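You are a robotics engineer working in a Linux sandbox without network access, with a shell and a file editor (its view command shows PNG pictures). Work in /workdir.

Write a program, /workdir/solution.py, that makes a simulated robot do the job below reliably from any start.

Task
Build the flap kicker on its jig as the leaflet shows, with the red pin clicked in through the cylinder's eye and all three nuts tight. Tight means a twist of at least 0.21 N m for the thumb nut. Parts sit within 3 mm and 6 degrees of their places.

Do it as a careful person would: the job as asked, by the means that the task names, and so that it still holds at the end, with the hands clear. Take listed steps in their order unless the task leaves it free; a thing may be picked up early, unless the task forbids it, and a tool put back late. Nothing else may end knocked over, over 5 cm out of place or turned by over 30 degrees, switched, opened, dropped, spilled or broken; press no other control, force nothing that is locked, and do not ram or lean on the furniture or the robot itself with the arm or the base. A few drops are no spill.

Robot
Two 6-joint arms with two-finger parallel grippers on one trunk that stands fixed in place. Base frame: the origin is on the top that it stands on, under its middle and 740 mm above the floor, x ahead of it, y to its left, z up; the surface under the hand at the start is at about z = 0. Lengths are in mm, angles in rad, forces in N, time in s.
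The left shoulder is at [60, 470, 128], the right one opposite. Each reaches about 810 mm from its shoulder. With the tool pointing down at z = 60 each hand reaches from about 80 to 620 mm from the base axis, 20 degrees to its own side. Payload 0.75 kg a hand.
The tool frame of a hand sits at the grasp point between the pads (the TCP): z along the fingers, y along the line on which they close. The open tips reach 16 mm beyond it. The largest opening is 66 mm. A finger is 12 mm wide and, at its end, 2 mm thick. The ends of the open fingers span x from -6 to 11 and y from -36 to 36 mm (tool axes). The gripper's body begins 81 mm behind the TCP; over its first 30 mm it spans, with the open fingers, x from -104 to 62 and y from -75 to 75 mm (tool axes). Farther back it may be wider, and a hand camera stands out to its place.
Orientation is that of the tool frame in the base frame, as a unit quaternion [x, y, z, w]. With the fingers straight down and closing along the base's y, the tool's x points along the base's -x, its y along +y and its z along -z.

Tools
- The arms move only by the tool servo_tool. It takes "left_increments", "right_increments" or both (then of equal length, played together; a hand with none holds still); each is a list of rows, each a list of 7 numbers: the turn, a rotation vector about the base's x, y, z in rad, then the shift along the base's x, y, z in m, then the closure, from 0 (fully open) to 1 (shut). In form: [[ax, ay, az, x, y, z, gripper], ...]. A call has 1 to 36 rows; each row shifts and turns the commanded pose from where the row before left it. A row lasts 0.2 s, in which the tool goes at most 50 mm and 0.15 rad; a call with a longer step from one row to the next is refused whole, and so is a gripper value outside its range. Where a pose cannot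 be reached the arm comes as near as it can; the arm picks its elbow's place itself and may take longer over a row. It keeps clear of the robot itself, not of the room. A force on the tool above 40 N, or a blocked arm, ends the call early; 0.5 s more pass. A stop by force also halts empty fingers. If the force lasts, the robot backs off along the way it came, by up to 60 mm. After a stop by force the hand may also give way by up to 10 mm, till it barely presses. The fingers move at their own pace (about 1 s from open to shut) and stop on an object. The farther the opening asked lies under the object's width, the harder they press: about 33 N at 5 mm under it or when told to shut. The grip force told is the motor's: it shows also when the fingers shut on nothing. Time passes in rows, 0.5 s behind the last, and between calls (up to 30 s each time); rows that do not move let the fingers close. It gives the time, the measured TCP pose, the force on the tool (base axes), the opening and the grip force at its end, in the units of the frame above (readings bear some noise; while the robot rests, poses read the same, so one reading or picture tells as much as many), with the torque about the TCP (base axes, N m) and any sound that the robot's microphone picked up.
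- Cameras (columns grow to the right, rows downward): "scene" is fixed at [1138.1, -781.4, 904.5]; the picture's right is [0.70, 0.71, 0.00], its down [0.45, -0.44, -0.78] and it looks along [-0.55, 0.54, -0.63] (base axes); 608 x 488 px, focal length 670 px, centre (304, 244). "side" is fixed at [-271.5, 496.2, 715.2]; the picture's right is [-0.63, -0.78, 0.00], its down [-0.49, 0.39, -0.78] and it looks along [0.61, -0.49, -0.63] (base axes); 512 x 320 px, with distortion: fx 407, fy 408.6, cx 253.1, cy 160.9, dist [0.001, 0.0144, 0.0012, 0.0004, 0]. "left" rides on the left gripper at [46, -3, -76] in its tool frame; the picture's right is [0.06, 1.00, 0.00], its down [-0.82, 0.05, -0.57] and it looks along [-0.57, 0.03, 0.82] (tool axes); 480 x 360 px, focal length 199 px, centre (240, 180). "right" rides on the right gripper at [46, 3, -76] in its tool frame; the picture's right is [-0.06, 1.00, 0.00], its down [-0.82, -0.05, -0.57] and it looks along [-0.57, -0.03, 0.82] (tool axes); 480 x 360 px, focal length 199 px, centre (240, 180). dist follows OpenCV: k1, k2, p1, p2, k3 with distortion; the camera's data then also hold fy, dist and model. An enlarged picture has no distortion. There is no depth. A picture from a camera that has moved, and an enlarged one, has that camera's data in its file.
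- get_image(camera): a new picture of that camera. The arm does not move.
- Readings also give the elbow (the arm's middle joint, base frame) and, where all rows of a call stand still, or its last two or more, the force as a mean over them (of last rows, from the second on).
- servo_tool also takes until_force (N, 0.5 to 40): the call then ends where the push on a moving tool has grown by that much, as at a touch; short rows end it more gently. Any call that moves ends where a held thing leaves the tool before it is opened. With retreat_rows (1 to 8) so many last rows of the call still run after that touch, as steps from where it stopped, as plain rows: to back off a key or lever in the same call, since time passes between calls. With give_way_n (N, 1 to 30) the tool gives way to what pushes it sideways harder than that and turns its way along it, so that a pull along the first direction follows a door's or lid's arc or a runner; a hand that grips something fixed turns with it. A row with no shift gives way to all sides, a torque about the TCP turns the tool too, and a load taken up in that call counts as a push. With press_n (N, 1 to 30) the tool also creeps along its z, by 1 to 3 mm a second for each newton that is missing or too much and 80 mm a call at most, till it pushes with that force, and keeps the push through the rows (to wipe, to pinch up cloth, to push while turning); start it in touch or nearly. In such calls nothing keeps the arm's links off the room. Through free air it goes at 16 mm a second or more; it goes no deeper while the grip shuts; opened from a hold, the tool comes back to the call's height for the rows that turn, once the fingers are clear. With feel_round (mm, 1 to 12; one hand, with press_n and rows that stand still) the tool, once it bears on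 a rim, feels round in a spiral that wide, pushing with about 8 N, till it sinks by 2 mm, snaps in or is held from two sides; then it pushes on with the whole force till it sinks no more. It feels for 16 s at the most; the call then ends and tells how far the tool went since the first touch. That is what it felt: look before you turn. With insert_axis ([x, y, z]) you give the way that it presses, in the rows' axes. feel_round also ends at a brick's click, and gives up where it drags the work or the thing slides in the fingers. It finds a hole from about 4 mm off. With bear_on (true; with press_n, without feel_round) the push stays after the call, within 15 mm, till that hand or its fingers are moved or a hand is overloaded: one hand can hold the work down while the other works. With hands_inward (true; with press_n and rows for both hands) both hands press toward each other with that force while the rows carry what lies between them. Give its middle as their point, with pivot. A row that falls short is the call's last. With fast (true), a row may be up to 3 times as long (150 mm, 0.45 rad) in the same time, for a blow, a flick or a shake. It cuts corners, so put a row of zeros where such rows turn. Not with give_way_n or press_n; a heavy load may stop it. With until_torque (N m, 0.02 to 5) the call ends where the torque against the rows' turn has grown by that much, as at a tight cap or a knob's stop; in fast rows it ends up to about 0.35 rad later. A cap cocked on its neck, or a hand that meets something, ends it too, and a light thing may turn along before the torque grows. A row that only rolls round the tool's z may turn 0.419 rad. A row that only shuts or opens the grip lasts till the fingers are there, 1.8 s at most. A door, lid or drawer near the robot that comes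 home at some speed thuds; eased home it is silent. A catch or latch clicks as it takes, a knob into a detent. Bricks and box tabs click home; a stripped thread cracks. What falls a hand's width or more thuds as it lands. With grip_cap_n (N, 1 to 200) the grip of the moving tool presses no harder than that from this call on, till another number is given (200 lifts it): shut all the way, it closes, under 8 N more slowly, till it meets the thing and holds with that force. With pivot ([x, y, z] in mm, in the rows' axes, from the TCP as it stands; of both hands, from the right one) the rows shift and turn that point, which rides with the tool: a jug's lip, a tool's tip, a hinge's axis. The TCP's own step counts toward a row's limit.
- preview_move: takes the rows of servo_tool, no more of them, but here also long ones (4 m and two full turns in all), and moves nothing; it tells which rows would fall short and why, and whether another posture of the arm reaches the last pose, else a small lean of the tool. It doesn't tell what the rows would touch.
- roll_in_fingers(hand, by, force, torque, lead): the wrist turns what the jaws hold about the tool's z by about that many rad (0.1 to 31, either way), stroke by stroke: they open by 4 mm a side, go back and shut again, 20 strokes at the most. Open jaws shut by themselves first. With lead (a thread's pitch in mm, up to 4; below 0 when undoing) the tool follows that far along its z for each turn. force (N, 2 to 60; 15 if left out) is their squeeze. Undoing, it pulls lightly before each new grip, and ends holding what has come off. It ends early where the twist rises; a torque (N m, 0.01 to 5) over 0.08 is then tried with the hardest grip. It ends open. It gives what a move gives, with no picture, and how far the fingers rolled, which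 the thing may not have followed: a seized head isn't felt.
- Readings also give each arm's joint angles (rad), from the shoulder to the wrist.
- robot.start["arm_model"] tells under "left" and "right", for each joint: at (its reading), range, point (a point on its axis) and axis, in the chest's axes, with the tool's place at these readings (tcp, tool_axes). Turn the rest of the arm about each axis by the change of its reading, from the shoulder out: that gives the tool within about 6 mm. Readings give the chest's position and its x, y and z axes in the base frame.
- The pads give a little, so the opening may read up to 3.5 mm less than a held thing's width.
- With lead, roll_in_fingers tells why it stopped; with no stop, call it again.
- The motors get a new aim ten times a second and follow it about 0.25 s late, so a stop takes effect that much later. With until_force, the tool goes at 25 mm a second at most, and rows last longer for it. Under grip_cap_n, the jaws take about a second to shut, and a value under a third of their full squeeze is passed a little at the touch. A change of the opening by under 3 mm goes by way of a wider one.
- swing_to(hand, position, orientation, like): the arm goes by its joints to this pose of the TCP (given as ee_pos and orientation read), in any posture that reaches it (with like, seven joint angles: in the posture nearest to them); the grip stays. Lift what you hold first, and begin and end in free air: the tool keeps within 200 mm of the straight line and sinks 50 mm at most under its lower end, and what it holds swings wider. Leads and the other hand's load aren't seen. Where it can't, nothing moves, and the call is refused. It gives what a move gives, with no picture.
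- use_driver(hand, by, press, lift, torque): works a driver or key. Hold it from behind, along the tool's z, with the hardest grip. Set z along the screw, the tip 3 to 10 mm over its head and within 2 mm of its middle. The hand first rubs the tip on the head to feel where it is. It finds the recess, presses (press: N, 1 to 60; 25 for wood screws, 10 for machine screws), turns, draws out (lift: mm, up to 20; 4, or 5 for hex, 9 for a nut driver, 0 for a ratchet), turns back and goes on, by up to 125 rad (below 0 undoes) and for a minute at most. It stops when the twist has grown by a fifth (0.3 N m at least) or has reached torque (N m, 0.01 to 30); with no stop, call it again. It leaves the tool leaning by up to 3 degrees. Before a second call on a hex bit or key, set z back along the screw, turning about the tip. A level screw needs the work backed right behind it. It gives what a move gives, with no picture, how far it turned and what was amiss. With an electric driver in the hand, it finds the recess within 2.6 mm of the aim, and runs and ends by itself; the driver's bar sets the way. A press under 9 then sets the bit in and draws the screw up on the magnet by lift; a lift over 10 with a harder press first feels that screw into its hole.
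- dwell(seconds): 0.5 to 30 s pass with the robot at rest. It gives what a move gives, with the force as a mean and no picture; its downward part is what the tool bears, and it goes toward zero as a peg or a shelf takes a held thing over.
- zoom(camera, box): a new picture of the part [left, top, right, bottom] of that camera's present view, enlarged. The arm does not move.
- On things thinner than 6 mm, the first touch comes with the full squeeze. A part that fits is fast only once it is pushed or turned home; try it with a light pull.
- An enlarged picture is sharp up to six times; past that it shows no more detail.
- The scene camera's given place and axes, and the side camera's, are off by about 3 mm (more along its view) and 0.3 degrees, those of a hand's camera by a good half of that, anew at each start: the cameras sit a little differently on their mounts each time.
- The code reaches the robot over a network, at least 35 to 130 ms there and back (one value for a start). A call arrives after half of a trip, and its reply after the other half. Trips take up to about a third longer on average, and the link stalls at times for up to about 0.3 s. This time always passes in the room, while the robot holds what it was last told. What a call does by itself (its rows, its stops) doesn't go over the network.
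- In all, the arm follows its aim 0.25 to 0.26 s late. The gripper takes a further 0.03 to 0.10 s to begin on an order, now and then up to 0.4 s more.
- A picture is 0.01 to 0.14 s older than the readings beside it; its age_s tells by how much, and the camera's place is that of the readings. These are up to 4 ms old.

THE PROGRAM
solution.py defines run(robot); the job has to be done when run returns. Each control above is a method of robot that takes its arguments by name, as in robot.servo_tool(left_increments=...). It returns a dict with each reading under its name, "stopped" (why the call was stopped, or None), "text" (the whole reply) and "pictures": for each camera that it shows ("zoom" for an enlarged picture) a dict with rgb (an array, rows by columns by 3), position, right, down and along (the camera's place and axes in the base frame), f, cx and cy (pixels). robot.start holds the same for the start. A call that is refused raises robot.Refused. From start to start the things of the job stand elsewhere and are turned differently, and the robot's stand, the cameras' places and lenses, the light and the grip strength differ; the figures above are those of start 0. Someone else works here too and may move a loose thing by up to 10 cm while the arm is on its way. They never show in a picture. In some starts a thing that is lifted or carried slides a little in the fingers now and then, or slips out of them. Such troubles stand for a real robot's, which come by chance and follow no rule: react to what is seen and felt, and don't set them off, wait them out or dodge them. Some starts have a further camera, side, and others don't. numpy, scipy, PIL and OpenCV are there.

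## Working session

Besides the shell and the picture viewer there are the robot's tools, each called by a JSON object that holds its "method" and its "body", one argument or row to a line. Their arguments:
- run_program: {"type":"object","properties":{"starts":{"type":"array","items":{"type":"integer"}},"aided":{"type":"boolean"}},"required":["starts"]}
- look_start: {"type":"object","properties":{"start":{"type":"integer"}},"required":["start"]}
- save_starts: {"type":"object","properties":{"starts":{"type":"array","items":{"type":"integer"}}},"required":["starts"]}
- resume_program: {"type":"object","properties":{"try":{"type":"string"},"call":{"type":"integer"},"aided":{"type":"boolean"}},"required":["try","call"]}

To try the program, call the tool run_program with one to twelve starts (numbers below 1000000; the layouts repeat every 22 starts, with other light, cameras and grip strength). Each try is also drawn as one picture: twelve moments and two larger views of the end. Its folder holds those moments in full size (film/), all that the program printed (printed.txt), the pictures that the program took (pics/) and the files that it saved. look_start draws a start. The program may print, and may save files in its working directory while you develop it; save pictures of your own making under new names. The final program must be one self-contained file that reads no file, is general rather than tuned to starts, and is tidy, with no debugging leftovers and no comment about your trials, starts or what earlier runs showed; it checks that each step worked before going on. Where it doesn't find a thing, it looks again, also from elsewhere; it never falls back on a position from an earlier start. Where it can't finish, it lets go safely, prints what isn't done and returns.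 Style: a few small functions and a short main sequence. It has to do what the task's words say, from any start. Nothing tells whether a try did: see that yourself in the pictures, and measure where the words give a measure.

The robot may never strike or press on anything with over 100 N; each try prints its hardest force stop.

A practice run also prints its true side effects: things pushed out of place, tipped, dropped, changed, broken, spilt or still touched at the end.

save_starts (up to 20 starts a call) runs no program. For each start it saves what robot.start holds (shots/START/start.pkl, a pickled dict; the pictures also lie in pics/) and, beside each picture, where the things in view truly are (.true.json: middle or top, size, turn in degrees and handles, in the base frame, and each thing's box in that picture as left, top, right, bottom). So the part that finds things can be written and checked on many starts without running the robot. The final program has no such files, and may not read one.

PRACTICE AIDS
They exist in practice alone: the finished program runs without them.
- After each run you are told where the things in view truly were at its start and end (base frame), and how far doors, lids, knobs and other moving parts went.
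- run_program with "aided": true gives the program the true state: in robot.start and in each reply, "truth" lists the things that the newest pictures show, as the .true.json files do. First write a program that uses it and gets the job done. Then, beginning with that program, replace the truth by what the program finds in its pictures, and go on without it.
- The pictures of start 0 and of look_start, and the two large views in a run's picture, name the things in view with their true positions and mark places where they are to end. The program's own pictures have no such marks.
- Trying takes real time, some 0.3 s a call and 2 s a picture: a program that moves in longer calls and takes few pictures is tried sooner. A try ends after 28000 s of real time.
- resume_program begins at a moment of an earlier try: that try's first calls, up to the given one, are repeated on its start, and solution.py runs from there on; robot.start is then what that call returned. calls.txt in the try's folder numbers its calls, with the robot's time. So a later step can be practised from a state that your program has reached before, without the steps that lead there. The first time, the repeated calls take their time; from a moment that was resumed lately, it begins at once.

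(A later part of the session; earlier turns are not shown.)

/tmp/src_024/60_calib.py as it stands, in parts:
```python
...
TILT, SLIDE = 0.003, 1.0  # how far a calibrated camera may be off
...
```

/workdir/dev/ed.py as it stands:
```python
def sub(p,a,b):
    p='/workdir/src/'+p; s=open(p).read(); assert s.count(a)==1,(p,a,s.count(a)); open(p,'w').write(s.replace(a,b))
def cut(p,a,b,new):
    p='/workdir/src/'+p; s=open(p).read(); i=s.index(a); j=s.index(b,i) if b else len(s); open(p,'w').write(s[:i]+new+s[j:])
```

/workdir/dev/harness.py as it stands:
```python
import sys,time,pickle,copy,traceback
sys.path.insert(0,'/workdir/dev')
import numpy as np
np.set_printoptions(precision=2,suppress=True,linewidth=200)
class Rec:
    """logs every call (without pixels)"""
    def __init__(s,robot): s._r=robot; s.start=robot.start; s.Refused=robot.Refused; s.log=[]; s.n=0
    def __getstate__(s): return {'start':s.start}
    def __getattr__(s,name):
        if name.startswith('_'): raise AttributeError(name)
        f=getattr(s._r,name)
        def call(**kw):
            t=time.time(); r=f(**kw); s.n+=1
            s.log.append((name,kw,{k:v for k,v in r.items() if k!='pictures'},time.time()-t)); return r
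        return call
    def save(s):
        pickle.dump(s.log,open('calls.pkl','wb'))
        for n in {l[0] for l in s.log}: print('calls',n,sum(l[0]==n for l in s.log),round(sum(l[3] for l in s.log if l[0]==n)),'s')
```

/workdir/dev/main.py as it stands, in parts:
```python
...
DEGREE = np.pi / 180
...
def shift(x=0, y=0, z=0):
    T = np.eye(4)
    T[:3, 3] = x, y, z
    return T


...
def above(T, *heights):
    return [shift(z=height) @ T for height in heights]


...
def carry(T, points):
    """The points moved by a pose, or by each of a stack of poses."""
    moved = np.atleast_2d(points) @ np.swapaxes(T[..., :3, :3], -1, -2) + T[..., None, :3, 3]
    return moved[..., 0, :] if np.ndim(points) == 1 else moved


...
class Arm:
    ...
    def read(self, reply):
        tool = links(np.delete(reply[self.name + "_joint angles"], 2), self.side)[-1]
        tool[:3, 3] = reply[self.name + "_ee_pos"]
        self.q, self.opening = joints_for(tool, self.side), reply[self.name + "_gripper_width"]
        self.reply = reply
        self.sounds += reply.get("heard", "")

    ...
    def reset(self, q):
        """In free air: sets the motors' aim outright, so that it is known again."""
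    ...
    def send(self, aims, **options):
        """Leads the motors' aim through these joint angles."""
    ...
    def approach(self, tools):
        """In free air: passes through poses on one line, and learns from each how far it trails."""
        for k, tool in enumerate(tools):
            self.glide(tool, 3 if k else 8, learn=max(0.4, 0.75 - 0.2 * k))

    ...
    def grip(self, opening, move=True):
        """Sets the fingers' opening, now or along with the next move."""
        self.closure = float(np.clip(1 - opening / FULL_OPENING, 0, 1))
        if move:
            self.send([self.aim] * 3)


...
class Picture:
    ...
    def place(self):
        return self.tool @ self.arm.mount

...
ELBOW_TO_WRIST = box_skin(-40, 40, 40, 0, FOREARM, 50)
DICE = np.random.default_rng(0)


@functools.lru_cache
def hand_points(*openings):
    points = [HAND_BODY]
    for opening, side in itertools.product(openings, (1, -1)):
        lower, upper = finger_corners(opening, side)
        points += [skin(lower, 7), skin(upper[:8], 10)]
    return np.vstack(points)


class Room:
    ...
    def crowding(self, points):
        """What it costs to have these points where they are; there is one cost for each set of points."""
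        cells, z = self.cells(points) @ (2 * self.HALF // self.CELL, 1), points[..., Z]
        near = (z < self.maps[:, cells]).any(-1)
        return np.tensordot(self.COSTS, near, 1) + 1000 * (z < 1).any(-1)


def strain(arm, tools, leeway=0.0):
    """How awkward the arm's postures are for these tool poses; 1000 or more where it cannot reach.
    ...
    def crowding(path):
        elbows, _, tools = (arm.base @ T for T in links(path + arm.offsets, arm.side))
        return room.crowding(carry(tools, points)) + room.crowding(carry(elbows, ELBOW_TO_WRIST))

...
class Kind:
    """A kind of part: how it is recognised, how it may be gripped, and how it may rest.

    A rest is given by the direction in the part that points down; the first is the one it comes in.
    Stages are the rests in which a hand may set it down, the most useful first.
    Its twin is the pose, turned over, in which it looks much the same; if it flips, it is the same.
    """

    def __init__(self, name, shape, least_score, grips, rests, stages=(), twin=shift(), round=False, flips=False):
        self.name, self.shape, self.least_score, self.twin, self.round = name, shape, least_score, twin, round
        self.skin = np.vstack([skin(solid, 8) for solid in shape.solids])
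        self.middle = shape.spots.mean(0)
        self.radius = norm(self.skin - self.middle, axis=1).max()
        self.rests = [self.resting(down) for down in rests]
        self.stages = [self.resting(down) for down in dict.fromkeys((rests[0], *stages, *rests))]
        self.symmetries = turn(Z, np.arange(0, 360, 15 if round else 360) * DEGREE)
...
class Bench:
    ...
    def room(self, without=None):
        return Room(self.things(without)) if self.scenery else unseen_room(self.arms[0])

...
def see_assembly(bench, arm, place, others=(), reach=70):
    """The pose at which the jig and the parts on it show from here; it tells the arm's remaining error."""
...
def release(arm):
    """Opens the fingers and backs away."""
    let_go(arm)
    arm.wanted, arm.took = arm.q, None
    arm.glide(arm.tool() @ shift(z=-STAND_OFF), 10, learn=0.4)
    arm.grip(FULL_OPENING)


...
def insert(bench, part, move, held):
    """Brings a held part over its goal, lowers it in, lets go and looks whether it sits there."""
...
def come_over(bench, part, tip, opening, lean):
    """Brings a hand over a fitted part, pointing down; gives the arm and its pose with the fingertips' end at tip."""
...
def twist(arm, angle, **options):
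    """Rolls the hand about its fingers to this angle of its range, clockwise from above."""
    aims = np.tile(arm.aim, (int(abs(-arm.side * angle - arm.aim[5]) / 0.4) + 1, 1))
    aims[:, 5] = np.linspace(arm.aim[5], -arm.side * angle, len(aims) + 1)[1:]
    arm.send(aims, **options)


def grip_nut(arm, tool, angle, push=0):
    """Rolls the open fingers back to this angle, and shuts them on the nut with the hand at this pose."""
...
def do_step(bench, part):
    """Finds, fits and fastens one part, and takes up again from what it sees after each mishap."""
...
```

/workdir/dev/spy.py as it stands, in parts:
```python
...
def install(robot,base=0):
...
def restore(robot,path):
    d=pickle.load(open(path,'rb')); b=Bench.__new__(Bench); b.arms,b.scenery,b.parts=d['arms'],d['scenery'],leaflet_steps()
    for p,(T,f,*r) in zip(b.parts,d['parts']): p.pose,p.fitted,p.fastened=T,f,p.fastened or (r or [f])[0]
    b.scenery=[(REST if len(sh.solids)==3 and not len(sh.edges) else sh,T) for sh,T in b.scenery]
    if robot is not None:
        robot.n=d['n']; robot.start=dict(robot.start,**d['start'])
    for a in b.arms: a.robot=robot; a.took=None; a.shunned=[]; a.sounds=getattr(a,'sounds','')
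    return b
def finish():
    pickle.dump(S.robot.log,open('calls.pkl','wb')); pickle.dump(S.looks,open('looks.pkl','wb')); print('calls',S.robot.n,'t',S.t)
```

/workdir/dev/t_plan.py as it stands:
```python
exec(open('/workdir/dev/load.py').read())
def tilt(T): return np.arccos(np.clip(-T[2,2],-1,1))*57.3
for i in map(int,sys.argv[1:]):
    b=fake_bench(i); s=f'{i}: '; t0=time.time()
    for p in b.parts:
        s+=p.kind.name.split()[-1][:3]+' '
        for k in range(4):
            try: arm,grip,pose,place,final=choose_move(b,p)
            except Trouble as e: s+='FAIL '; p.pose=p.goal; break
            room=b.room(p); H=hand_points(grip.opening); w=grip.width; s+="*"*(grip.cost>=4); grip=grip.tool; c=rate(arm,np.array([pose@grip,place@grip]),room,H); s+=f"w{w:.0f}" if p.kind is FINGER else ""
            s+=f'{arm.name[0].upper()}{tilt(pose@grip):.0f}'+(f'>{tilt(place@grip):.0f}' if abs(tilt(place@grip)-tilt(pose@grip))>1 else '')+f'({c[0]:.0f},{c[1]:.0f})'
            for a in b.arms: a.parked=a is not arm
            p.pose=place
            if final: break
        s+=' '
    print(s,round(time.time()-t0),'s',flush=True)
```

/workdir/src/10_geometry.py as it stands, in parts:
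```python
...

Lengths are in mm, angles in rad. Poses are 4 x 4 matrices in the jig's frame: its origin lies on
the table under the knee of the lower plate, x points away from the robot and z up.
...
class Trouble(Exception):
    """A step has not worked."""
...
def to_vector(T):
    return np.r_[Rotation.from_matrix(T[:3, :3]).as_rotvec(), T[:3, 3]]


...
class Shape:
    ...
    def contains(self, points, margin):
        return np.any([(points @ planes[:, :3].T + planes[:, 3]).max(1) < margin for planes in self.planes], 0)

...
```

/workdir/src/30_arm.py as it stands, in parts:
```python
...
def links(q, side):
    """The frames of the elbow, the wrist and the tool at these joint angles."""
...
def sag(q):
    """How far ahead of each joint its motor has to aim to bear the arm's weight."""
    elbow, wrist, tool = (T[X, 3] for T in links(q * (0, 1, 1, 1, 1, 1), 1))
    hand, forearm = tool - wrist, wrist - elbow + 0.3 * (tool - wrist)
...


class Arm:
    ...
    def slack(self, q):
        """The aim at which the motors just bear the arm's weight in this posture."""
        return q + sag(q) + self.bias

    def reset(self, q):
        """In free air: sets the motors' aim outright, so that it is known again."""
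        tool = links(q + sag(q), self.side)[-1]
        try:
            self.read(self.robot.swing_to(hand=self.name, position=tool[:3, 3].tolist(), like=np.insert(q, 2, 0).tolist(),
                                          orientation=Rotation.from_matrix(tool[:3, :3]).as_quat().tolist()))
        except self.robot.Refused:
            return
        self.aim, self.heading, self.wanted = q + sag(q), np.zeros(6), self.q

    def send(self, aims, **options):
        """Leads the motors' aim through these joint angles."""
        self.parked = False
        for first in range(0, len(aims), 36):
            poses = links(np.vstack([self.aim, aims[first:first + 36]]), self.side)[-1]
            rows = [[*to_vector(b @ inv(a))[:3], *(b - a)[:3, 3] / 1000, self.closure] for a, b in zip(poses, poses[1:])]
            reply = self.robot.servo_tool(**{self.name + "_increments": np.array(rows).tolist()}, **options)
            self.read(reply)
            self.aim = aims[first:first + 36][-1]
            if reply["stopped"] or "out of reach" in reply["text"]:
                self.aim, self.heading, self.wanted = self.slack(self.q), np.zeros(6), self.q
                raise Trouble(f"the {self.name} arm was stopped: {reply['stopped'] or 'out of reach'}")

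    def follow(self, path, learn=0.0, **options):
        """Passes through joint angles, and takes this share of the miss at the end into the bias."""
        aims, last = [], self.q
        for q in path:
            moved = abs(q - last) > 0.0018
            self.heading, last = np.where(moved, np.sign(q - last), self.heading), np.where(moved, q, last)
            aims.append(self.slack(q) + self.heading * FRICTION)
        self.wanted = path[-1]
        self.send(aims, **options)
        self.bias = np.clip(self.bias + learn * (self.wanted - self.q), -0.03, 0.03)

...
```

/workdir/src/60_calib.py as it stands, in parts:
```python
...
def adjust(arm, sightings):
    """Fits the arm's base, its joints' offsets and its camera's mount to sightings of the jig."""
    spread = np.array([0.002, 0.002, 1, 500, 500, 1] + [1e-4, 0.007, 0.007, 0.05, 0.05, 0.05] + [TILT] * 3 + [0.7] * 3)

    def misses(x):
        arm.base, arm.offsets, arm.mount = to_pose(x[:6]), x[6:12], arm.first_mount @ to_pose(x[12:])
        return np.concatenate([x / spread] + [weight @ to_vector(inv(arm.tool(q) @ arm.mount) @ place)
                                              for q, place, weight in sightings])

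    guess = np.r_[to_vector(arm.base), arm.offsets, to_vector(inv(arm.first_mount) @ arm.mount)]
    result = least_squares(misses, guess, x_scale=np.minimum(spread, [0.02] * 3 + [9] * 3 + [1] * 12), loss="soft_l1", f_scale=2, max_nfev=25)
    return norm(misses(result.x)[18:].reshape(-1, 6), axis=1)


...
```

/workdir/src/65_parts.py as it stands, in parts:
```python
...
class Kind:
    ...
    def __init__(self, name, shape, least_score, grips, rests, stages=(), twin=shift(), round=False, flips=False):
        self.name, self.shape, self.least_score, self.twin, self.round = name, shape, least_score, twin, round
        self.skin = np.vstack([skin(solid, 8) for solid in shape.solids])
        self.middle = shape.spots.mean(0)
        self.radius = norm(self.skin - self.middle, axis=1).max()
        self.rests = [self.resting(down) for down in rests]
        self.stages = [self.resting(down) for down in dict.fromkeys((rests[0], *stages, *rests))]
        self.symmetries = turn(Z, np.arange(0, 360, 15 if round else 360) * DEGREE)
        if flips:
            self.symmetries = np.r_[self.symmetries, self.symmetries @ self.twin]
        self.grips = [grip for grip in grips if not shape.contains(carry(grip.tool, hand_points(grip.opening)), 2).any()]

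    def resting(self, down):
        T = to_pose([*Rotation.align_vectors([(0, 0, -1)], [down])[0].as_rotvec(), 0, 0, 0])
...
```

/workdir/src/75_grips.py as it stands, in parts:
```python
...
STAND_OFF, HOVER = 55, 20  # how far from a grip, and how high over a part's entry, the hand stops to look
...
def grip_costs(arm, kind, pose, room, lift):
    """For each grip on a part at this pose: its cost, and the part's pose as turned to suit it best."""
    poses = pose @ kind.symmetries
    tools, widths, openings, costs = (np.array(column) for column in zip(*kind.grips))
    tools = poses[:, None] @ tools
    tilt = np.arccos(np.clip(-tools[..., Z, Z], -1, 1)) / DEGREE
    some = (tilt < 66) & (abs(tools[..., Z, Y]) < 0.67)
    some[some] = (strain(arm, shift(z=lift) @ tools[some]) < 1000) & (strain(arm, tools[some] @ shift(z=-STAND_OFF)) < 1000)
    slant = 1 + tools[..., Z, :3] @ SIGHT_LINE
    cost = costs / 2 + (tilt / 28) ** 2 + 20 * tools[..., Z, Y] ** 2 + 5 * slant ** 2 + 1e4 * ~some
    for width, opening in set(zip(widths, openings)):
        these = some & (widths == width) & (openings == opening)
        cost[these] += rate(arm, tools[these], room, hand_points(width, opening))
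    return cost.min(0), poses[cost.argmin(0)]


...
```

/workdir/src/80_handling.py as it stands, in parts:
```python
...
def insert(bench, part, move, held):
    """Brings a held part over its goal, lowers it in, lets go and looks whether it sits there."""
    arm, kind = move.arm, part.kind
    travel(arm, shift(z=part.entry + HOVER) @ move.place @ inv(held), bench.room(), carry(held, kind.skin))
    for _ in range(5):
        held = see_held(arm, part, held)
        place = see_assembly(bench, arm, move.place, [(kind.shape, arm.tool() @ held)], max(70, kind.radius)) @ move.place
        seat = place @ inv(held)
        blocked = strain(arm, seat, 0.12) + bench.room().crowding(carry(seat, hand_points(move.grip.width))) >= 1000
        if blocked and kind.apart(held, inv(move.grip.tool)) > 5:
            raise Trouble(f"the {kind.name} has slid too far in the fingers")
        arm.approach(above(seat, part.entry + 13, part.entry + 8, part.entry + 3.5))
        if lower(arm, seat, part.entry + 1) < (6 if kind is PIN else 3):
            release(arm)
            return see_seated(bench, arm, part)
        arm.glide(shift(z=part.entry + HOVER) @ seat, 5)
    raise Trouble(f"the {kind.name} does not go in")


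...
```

```bash
cd /workdir; cat > dev/tight2.py <<'E'
import sys; sys.path.insert(0,'/workdir/dev')
from spy import *
def run(robot):
    robot=install(robot)
    bench=restore(robot,'/workdir/runs/RUN/ck10.pkl')
    try:
        do_step(bench,bench.parts[10])
        def yaw(arm,part):
            tr=robot.get_image(camera=arm.name)['truth']; base=bench.arms[0].base
            return [t['yaw'] for t in tr if t['name']=='thumb nut' and norm(carry(base,np.array(t['centre'],float))[:2]-part.home[:2,3])<15]
        for part in bench.parts[8:]:
            arm,tool=come_over(bench,part,part.home@shift(z=4),40,(0,))
            print('as left',yaw(arm,part),arm.name)
            arm.approach(above(tool,22,9,0))
            start=np.clip(-arm.side*arm.q[5],-1.5,0.5)
            grip_nut(arm,tool,start); print('grip',arm.reply[arm.name+'_grasp_force']); twist(arm,start-1.1); print('undone',yaw(arm,part))
            for T in (0.03,0.06,0.1,0.14,0.18,0.21,0.24,0.27,0.3,0.35):
                grip_nut(arm,tool,start); q0=arm.q[5]
                aims=np.tile(arm.aim,(36,1)); aims[:,5]-=arm.side*0.02*np.arange(1,37); why='none'
                try: arm.send(aims,until_torque=T)
                except Trouble as e: why='stop' if 'torque' in str(e) or 'twist' in str(e) else str(e)
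                print(' T',T,why,f'roll {abs(arm.q[5]-q0)/DEGREE:.0f} read',arm.reply[arm.name+'_ft_torque'][2],'yaw',yaw(arm,part))
                if T==0.21 and part is bench.parts[8]: print(arm.reply['stopped'])
                if why!='none':
                    arm.grip(40); arm.reset(arm.q)
            release(arm)
    except Exception: print(traceback.format_exc()[-700:])
    finish()
E
sed 's/RUN/028_start34/' dev/tight2.py > solution.py
```

```text
(no output)
```

{"method": "resume_program", "body": {
  "try": "028_start34",
  "call": 443,
  "aided": true
}}

```text
start 34: the program ran to its end; ended at 1325 s after 419 calls; force stops 0; side effects: none; picture: runs/031_start34/film.png
truly, at the start (base frame, mm): spacer sleeve middle [458.0, -175.0, 13.0], turned -137.0 degrees; spacer sleeve middle [153.0, -80.0, 13.0], turned 159.0 degrees; pivot bush middle [392.0, -171.0, 20.0], turned -69.0 degrees; flap finger middle [475.0, 117.0, 13.0], turned -171.0 degrees; nose roller middle [344.0, -401.0, 12.0], turned 15.0 degrees; air cylinder middle [402.0, -329.0, 18.0], turned 4.0 degrees; cheek plate middle [272.0, 305.0, 22.0], turned 13.0 degrees; lock pin middle [150.0, 151.0, 7.0], turned -18.0 degrees; thumb nut middle [271.0, 507.0, 9.0], turned -12.0 degrees; thumb nut middle [410.0, 538.0, 9.0], turned 40.0 degrees; thumb nut middle [485.0, 403.0, 9.0], turned 105.0 degrees; plywood rest middle [271.0, 308.0, 9.0], turned -77.0 degrees; pin block middle [250.0, 435.0, 17.0], turned -90.0 degrees; leaflet middle [662.0, 161.0, 133.0], turned -96.0 degrees
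truly, at the end (base frame, mm): pivot bush middle [307.0, 172.0, 43.0], turned 23.0 degrees; flap finger middle [256.0, -36.0, 43.0], turned -70.0 degrees; nose roller middle [300.0, -77.0, 42.0], turned 0.0 degrees; air cylinder middle [337.0, 44.0, 47.0], turned -28.0 degrees; cheek plate middle [282.0, 49.0, 60.0], turned -90.0 degrees; lock pin middle [268.0, 80.0, 49.0], turned 85.0 degrees; thumb nut middle [287.0, 126.0, 72.0], turned -170.0 degrees; thumb nut middle [300.0, -76.0, 72.0], turned -64.0 degrees; thumb nut middle [265.0, 22.0, 72.0], turned 29.0 degrees; pin block middle [250.0, 435.0, 17.0], turned -90.0 degrees; plywood rest middle [271.0, 308.0, 9.0], turned -77.0 degrees; leaflet middle [662.0, 161.0, 133.0], turned -96.0 degrees
as left [-171.0] left
grip 23.9
undone [-133.0]
 T 0.03 stop roll 21 read -0.2 yaw [-153.0]
 T 0.06 stop roll 1 read -0.18 yaw [-155.0]
 T 0.1 stop roll 3 read -0.2 yaw [-157.0]
 T 0.14 stop roll 2 read -0.18 yaw [-160.0]
 T 0.18 stop roll 1 read -0.13 yaw [-161.0]
 T 0.21 stop roll 5 read -0.04 yaw [-166.0]
stopped in row 6 (left hand): the torque grew by the amount asked; the commanded pose is now the measured one
 T 0.24 stop roll 5 read -0.14 yaw [-167.0]
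 T 0.27 stop roll 6 read -0.19 yaw [-167.0]
 T 0.3 stop roll 8 read -0.12 yaw [-168.0]
 T 0.35 none roll 40 read 0.31 yaw [-170.0]
as left [31.0] left
grip 24.1
undone [32.0]
 T 0.03 stop roll 1 read -0.18 yaw [32.0]
 T 0.06 stop roll 1 read -0.23 yaw [32.0]
 T 0.1 stop roll 2 read -0.38 yaw [32.0]
 T 0.14 stop roll 13 read -0.14 yaw [32.0]
 T 0.18 stop roll 14 read 0.03 yaw [32.0]
 T 0.21 stop roll 15 read 0.01 yaw [32.0]
 T 0.24 stop roll 15 read -0.04 yaw [31.0]
 T 0.27 stop roll 16 read 0.03 yaw [31.0]
 T 0.3 stop roll 17 read -0.09 yaw [31.0]
 T 0.35 none roll 40 read 0.3 yaw [29.0]
as left [-64.0] right
grip 24.0
undone [-62.0]
 T 0.03 stop roll 1 read -0.23 yaw [-62.0]
 T 0.06 stop roll 1 read -0.24 yaw [-62.0]
 T 0.1 stop roll 1 read -0.21 yaw [-62.0]
 T 0.14 stop roll 2 read -0.07 yaw [-62.0]
 T 0.18 stop roll 19 read -0.18 yaw [-62.0]
 T 0.21 stop roll 19 read -0.04 yaw [-62.0]
 T 0.24 stop roll 19 read -0.08 yaw [-63.0]
 T 0.27 stop roll 20 read -0.19 yaw [-63.0]
 T 0.3 stop roll 22 read -0.03 yaw [-63.0]
 T 0.35 stop roll 24 read -0.06 yaw [-64.0]
calls 862 t 1325.0
```

```bash
cd /workdir; python3 -m pyflakes dev/main.py 2>&1 | head; awk 'length>120{print FILENAME": "FNR": "length}' src/*.py; python3 - <<'E'
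import ast,re,collections
s=open('/workdir/dev/main.py').read(); t=ast.parse(s)
names=collections.Counter(re.findall(r'[A-Za-z_]\w*',s))
defs=[]
for n in ast.walk(t):
    if isinstance(n,(ast.FunctionDef,ast.ClassDef)): defs.append(n.name)
    elif isinstance(n,ast.Name) and isinstance(n.ctx,ast.Store): defs.append(n.id)
    elif isinstance(n,ast.Attribute) and isinstance(n.ctx,ast.Store): defs.append(n.attr)
    elif isinstance(n,ast.alias): defs.append(n.asname or n.name)
    elif isinstance(n,ast.arg): defs.append(n.arg)
print([d for d in set(defs) if names[d]<2])
print(sorted(((n.end_lineno-n.lineno+1,n.name) for n in ast.walk(t) if isinstance(n,ast.FunctionDef)),reverse=True)[:12])
E
grep -n "#" dev/main.py | grep -v "# -----"
```

```text
python3.13: No module named pyflakes
src/30_arm.py: 100: 122
src/30_arm.py: 111: 121
src/60_calib.py: 40: 142
src/65_parts.py: 37: 121
src/75_grips.py: 15: 124
src/80_handling.py: 86: 122
['SLIDE']
[(33, 'fit'), (25, 'choose_move'), (24, 'calibrate'), (23, 'pick'), (23, 'cylinder_shape'), (22, 'travel'), (22, 'finger_shape'), (21, 'tighten_nut'), (19, 'do_step'), (18, 'jig_shape'), (17, 'insert'), (17, 'guesses_in')]
368:FRICTION = np.array([4, 12, 5, 1.5, 1.2, 5]) / 1000  # how far each joint trails its motor's aim
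371:PAD = np.array([3, 0, 11])  # the middle of the fingertips' pads, in the tool's frame
850:SIGHT_LINE = np.array([-0.22, 0, 0.975])  # in the tool's frame: the middle of the camera's free view
870:TILT, SLIDE = 0.003, 1.0  # how far a calibrated camera may be off
941:Grip = namedtuple("Grip", "tool width opening cost")  # tool is the hand's pose in the part's frame
942:STYLES = [(PAD, 14, 0), (PAD + (0, 0, 2.5), 8, 6)]  # pad, spare opening and cost: deep and wide, or shallow and narrow
1053:LEVELS = (0, 10.5, REST_TOP, LOWER_TOP - 2, UPPER_TOP)  # the heights of the surfaces that a part may land on
1140:STAND_OFF, HOVER = 55, 20  # how far from a grip, and how high over a part's entry, the hand stops to look
1142:Move = namedtuple("Move", "arm grip pose place final")  # a part goes from pose to place: its goal, or a relay
1470:TIGHT_READING = 0.21 + 0.09  # N m: the twist that counts as tight, plus the friction in the wrist
1471:FIRM_READING = 0.45  # N m: no need to twist any harder
```

```bash
cd /workdir; python3 - <<'E'
exec(open('/workdir/dev/ed.py').read())
sub('10_geometry.py','''Lengths are in mm, angles in rad.''','''Each arm first calibrates itself on the jig and surveys its half of the table. The parts are then
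fitted in the leaflet's order; each is located by laying its known edges on the camera's picture,
before it is gripped, while it is held, and once it is in place.

Lengths are in mm, angles in rad.''')
sub('60_calib.py','TILT, SLIDE = 0.003, 1.0  # how far a calibrated camera may be off','TILT = 0.003  # how far the direction of a calibrated camera may be off')
sub('60_calib.py','''    result = least_squares(misses, guess, x_scale=np.minimum(spread, [0.02] * 3 + [9] * 3 + [1] * 12), loss="soft_l1", f_scale=2, max_nfev=25)
''','''    scale = np.minimum(spread, [0.02] * 3 + [9] * 3 + [1] * 12)
    result = least_squares(misses, guess, x_scale=scale, loss="soft_l1", f_scale=2, max_nfev=25)
''')
cut('30_arm.py','    def reset(self, q):','    def follow(','''    def reset(self, q):
        """In free air: sets the motors' aim outright, so that it is known again."""
        tool = links(q + sag(q), self.side)[-1]
        attitude = Rotation.from_matrix(tool[:3, :3]).as_quat()
        with suppress(self.robot.Refused):
            self.read(self.robot.swing_to(hand=self.name, position=tool[:3, 3].tolist(),
                                          orientation=attitude.tolist(), like=np.insert(q, 2, 0).tolist()))
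            self.aim, self.heading, self.wanted = q + sag(q), np.zeros(6), self.q

    def send(self, aims, **options):
        """Leads the motors' aim through these joint angles."""
        self.parked = False
        for first in range(0, len(aims), 36):
            poses = links(np.vstack([self.aim, aims[first:first + 36]]), self.side)[-1]
            rows = [np.r_[to_vector(b @ inv(a))[:3], (b - a)[:3, 3] / 1000, self.closure].tolist()
                    for a, b in zip(poses, poses[1:])]
            try:
                reply = self.robot.servo_tool(**{self.name + "_increments": rows}, **options)
            except self.robot.Refused as refusal:
                raise Trouble(f"a move of the {self.name} arm was refused: {refusal}")
            self.read(reply)
            self.aim = aims[first:first + 36][-1]
            if reply["stopped"] or "out of reach" in reply["text"]:
                self.aim, self.heading, self.wanted = self.slack(self.q), np.zeros(6), self.q
                raise Trouble(f"the {self.name} arm was stopped: {reply['stopped'] or 'out of reach'}")

''')
sub('65_parts.py','''        self.grips = [grip for grip in grips if not shape.contains(carry(grip.tool, hand_points(grip.opening)), 2).any()]
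''','''        self.grips = [grip for grip in grips
                      if not shape.contains(carry(grip.tool, hand_points(grip.opening)), 2).any()]
''')
sub('75_grips.py','''    some[some] = (strain(arm, shift(z=lift) @ tools[some]) < 1000) & (strain(arm, tools[some] @ shift(z=-STAND_OFF)) < 1000)
''','''    some[some] = strain(arm, shift(z=lift) @ tools[some]) + strain(arm, tools[some] @ shift(z=-STAND_OFF)) < NEVER
''')
sub('80_handling.py','''        place = see_assembly(bench, arm, move.place, [(kind.shape, arm.tool() @ held)], max(70, kind.radius)) @ move.place
        seat = place @ inv(held)
''','''        error = see_assembly(bench, arm, move.place, [(kind.shape, arm.tool() @ held)], max(70, kind.radius))
        seat = error @ move.place @ inv(held)
''')
E
grep -n "1000\|1e4" src/5*.py src/6*.py src/7*.py src/8*.py | cut -c1-170; grep -n "round\b" src/6*.py src/7*.py src/8*.py | cut -c1-150
```

```text
src/50_plan.py:34:    MARGINS, COSTS, CELL, HALF = (2, 4, 8, 14, 24), (1000, 4, 1.5, 0.6, 0.2), 2, 1000
src/50_plan.py:62:        return np.tensordot(self.COSTS, near, 1) + 1000 * (z < 1).any(-1)
src/50_plan.py:66:    """How awkward the arm's postures are for these tool poses; 1000 or more where it cannot reach.
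src/50_plan.py:75:            + 0.7 * np.maximum(cramp.max(-1), 0) + 4 * shunning + 1000 * (slack < -leeway).any(-1))
src/50_plan.py:81:    for part in np.array_split(np.flatnonzero(cost < 1000), len(tools) // 300 + 1):
src/50_plan.py:106:    if min(cost for cost, _ in routes) > 1000:
src/50_plan.py:128:    if cost.min() >= 1000:
src/75_grips.py:17:    cost = costs / 2 + (tilt / 28) ** 2 + 20 * tools[..., Z, Y] ** 2 + 5 * slant ** 2 + 1e4 * ~some
src/75_grips.py:64:    if cost >= 1000:
src/80_handling.py:88:        blocked = strain(arm, seat, 0.12) + bench.room().crowding(carry(seat, hand_points(move.grip.width))) >= 1000
src/65_parts.py:15:    """Grips on a round part: across it at this height, or from end to end."""
src/65_parts.py:27:    def __init__(self, name, shape, least_score, grips, rests, stages=(), twin=shift(), round=False, flips=False):
src/65_parts.py:28:        self.name, self.shape, self.least_score, self.twin, self.round = name, shape, least_score, twin, round
src/65_parts.py:34:        self.symmetries = turn(Z, np.arange(0, 360, 15 if round else 360) * DEGREE)
src/65_parts.py:54:        return [0] if self.round and abs(rest[Z, Z]) > 0.9 else range(0, 360, int(np.clip(320 / self.radius, 2, 12)))
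src/65_parts.py:66:            [UPRIGHT, LYING, LEANING], twin=turned_over(X, 40), round=True, flips=True)
src/65_parts.py:72:           [(1, 0, -0.13)], round=True)
src/65_parts.py:74:              [UPRIGHT, LYING], twin=turned_over(X, 25), round=True, flips=True)
src/65_parts.py:76:           [UPRIGHT, LYING, UPSIDE_DOWN, LEANING], twin=turned_over(X, 17), round=True)
src/65_parts.py:78:              [UPRIGHT, LYING], twin=turned_over(X, 26), round=True, flips=True)
src/78_look.py:94:def find_around(bench, part, place, reach, leads=()):
src/78_look.py:112:    """Looks for a part: in its place if it was near that, around where it was last, then all over the table."""
src/78_look.py:121:            lead = find_around(bench, part, place + (*DICE.normal(0, 15, 2), 0), 180)
src/78_look.py:123:                part.pose = find_around(bench, part, carry(lead, part.kind.middle) * (1, 1, 0), 40, [lead])
src/80_handling.py:76:    if any(norm(rest[Z, :3] - move.place[Z, :3]) < 0.1 for rest in part.kind.rests) or part.kind.round:
```

```bash
cd /workdir; python3 - <<'E'
exec(open('/workdir/dev/ed.py').read())
import re
sub('50_plan.py','''DICE = np.random.default_rng(0)
''','''DICE = np.random.default_rng(0)
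NEVER = 1000  # the cost of a pose that collides or is out of reach
''')
sub('50_plan.py','(1000, 4, 1.5, 0.6, 0.2), 2, 1000','(NEVER, 4, 1.5, 0.6, 0.2), 2, 1000')
sub('50_plan.py','+ 1000 * (z < 1)','+ NEVER * (z < 1)')
sub('50_plan.py','; 1000 or more where it cannot reach.','.')
sub('50_plan.py','+ 1000 * (slack','+ NEVER * (slack')
sub('50_plan.py','(cost < 1000)','(cost < NEVER)')
sub('50_plan.py','routes) > 1000:','routes) >= NEVER:')
sub('50_plan.py','cost.min() >= 1000','cost.min() >= NEVER')
sub('75_grips.py','+ 1e4 * ~some','+ 10 * NEVER * ~some')
sub('75_grips.py','cost >= 1000','cost >= NEVER')
sub('80_handling.py','''        blocked = strain(arm, seat, 0.12) + bench.room().crowding(carry(seat, hand_points(move.grip.width))) >= 1000
        if blocked and kind''','''        cost = strain(arm, seat, 0.12) + bench.room().crowding(carry(seat, hand_points(move.grip.width)))
        if cost >= NEVER and kind''')
p='/workdir/src/65_parts.py'; s=open(p).read()
s=s.replace('round=True','lathed=True').replace('round=False','lathed=False').replace('self.twin, self.round = name, shape, least_score, twin, round','self.twin, self.lathed = name, shape, least_score, twin, lathed').replace('15 if round else','15 if lathed else')
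s=s.replace('''        return [0] if self.round and abs(rest[Z, Z]) > 0.9 else range(0, 360, int(np.clip(320 / self.radius, 2, 12)))
''','''        return [0] if self.lathed and abs(rest[Z, Z]) > 0.9 else range(0, 360, int(np.clip(320 / self.radius, 2, 12)))
''')
s=s.replace('''if it flips, it is the same.
''','''if it flips, it is the same.
    A lathed part is the same all round its z axis.
''')
open(p,'w').write(s)
sub('80_handling.py','part.kind.round','part.kind.lathed')
E
dev/build.sh; awk 'length>120{print FILENAME": "FNR": "length}' src/*.py; grep -n "\.round\b[^(]" dev/*.py | grep -v main.py | head; OMP_NUM_THREADS=1 python3 dev/t_plan.py 3 18; cp dev/whole.py solution.py
```

```text
3: bus L5(0,1) sle L0(0,2) sle R0(0,1) rol R5(0,2) fin w8L0(0,3) cyl R13(0,1) pla L0(2,1) pin L43>40(0,1) nut L0(0,1) nut L0(1,1) nut L15(0,1)  7 s
18: bus R0(0,1) sle R0(0,1) sle R0(0,1) rol R0(0,2) fin w8R5(0,2) cyl R0(0,0) pla R20(3,1) pin L43>40(2,0) nut L10(0,1) nut L35(0,2) nut L5(0,0)R0(0,1)  8 s
```

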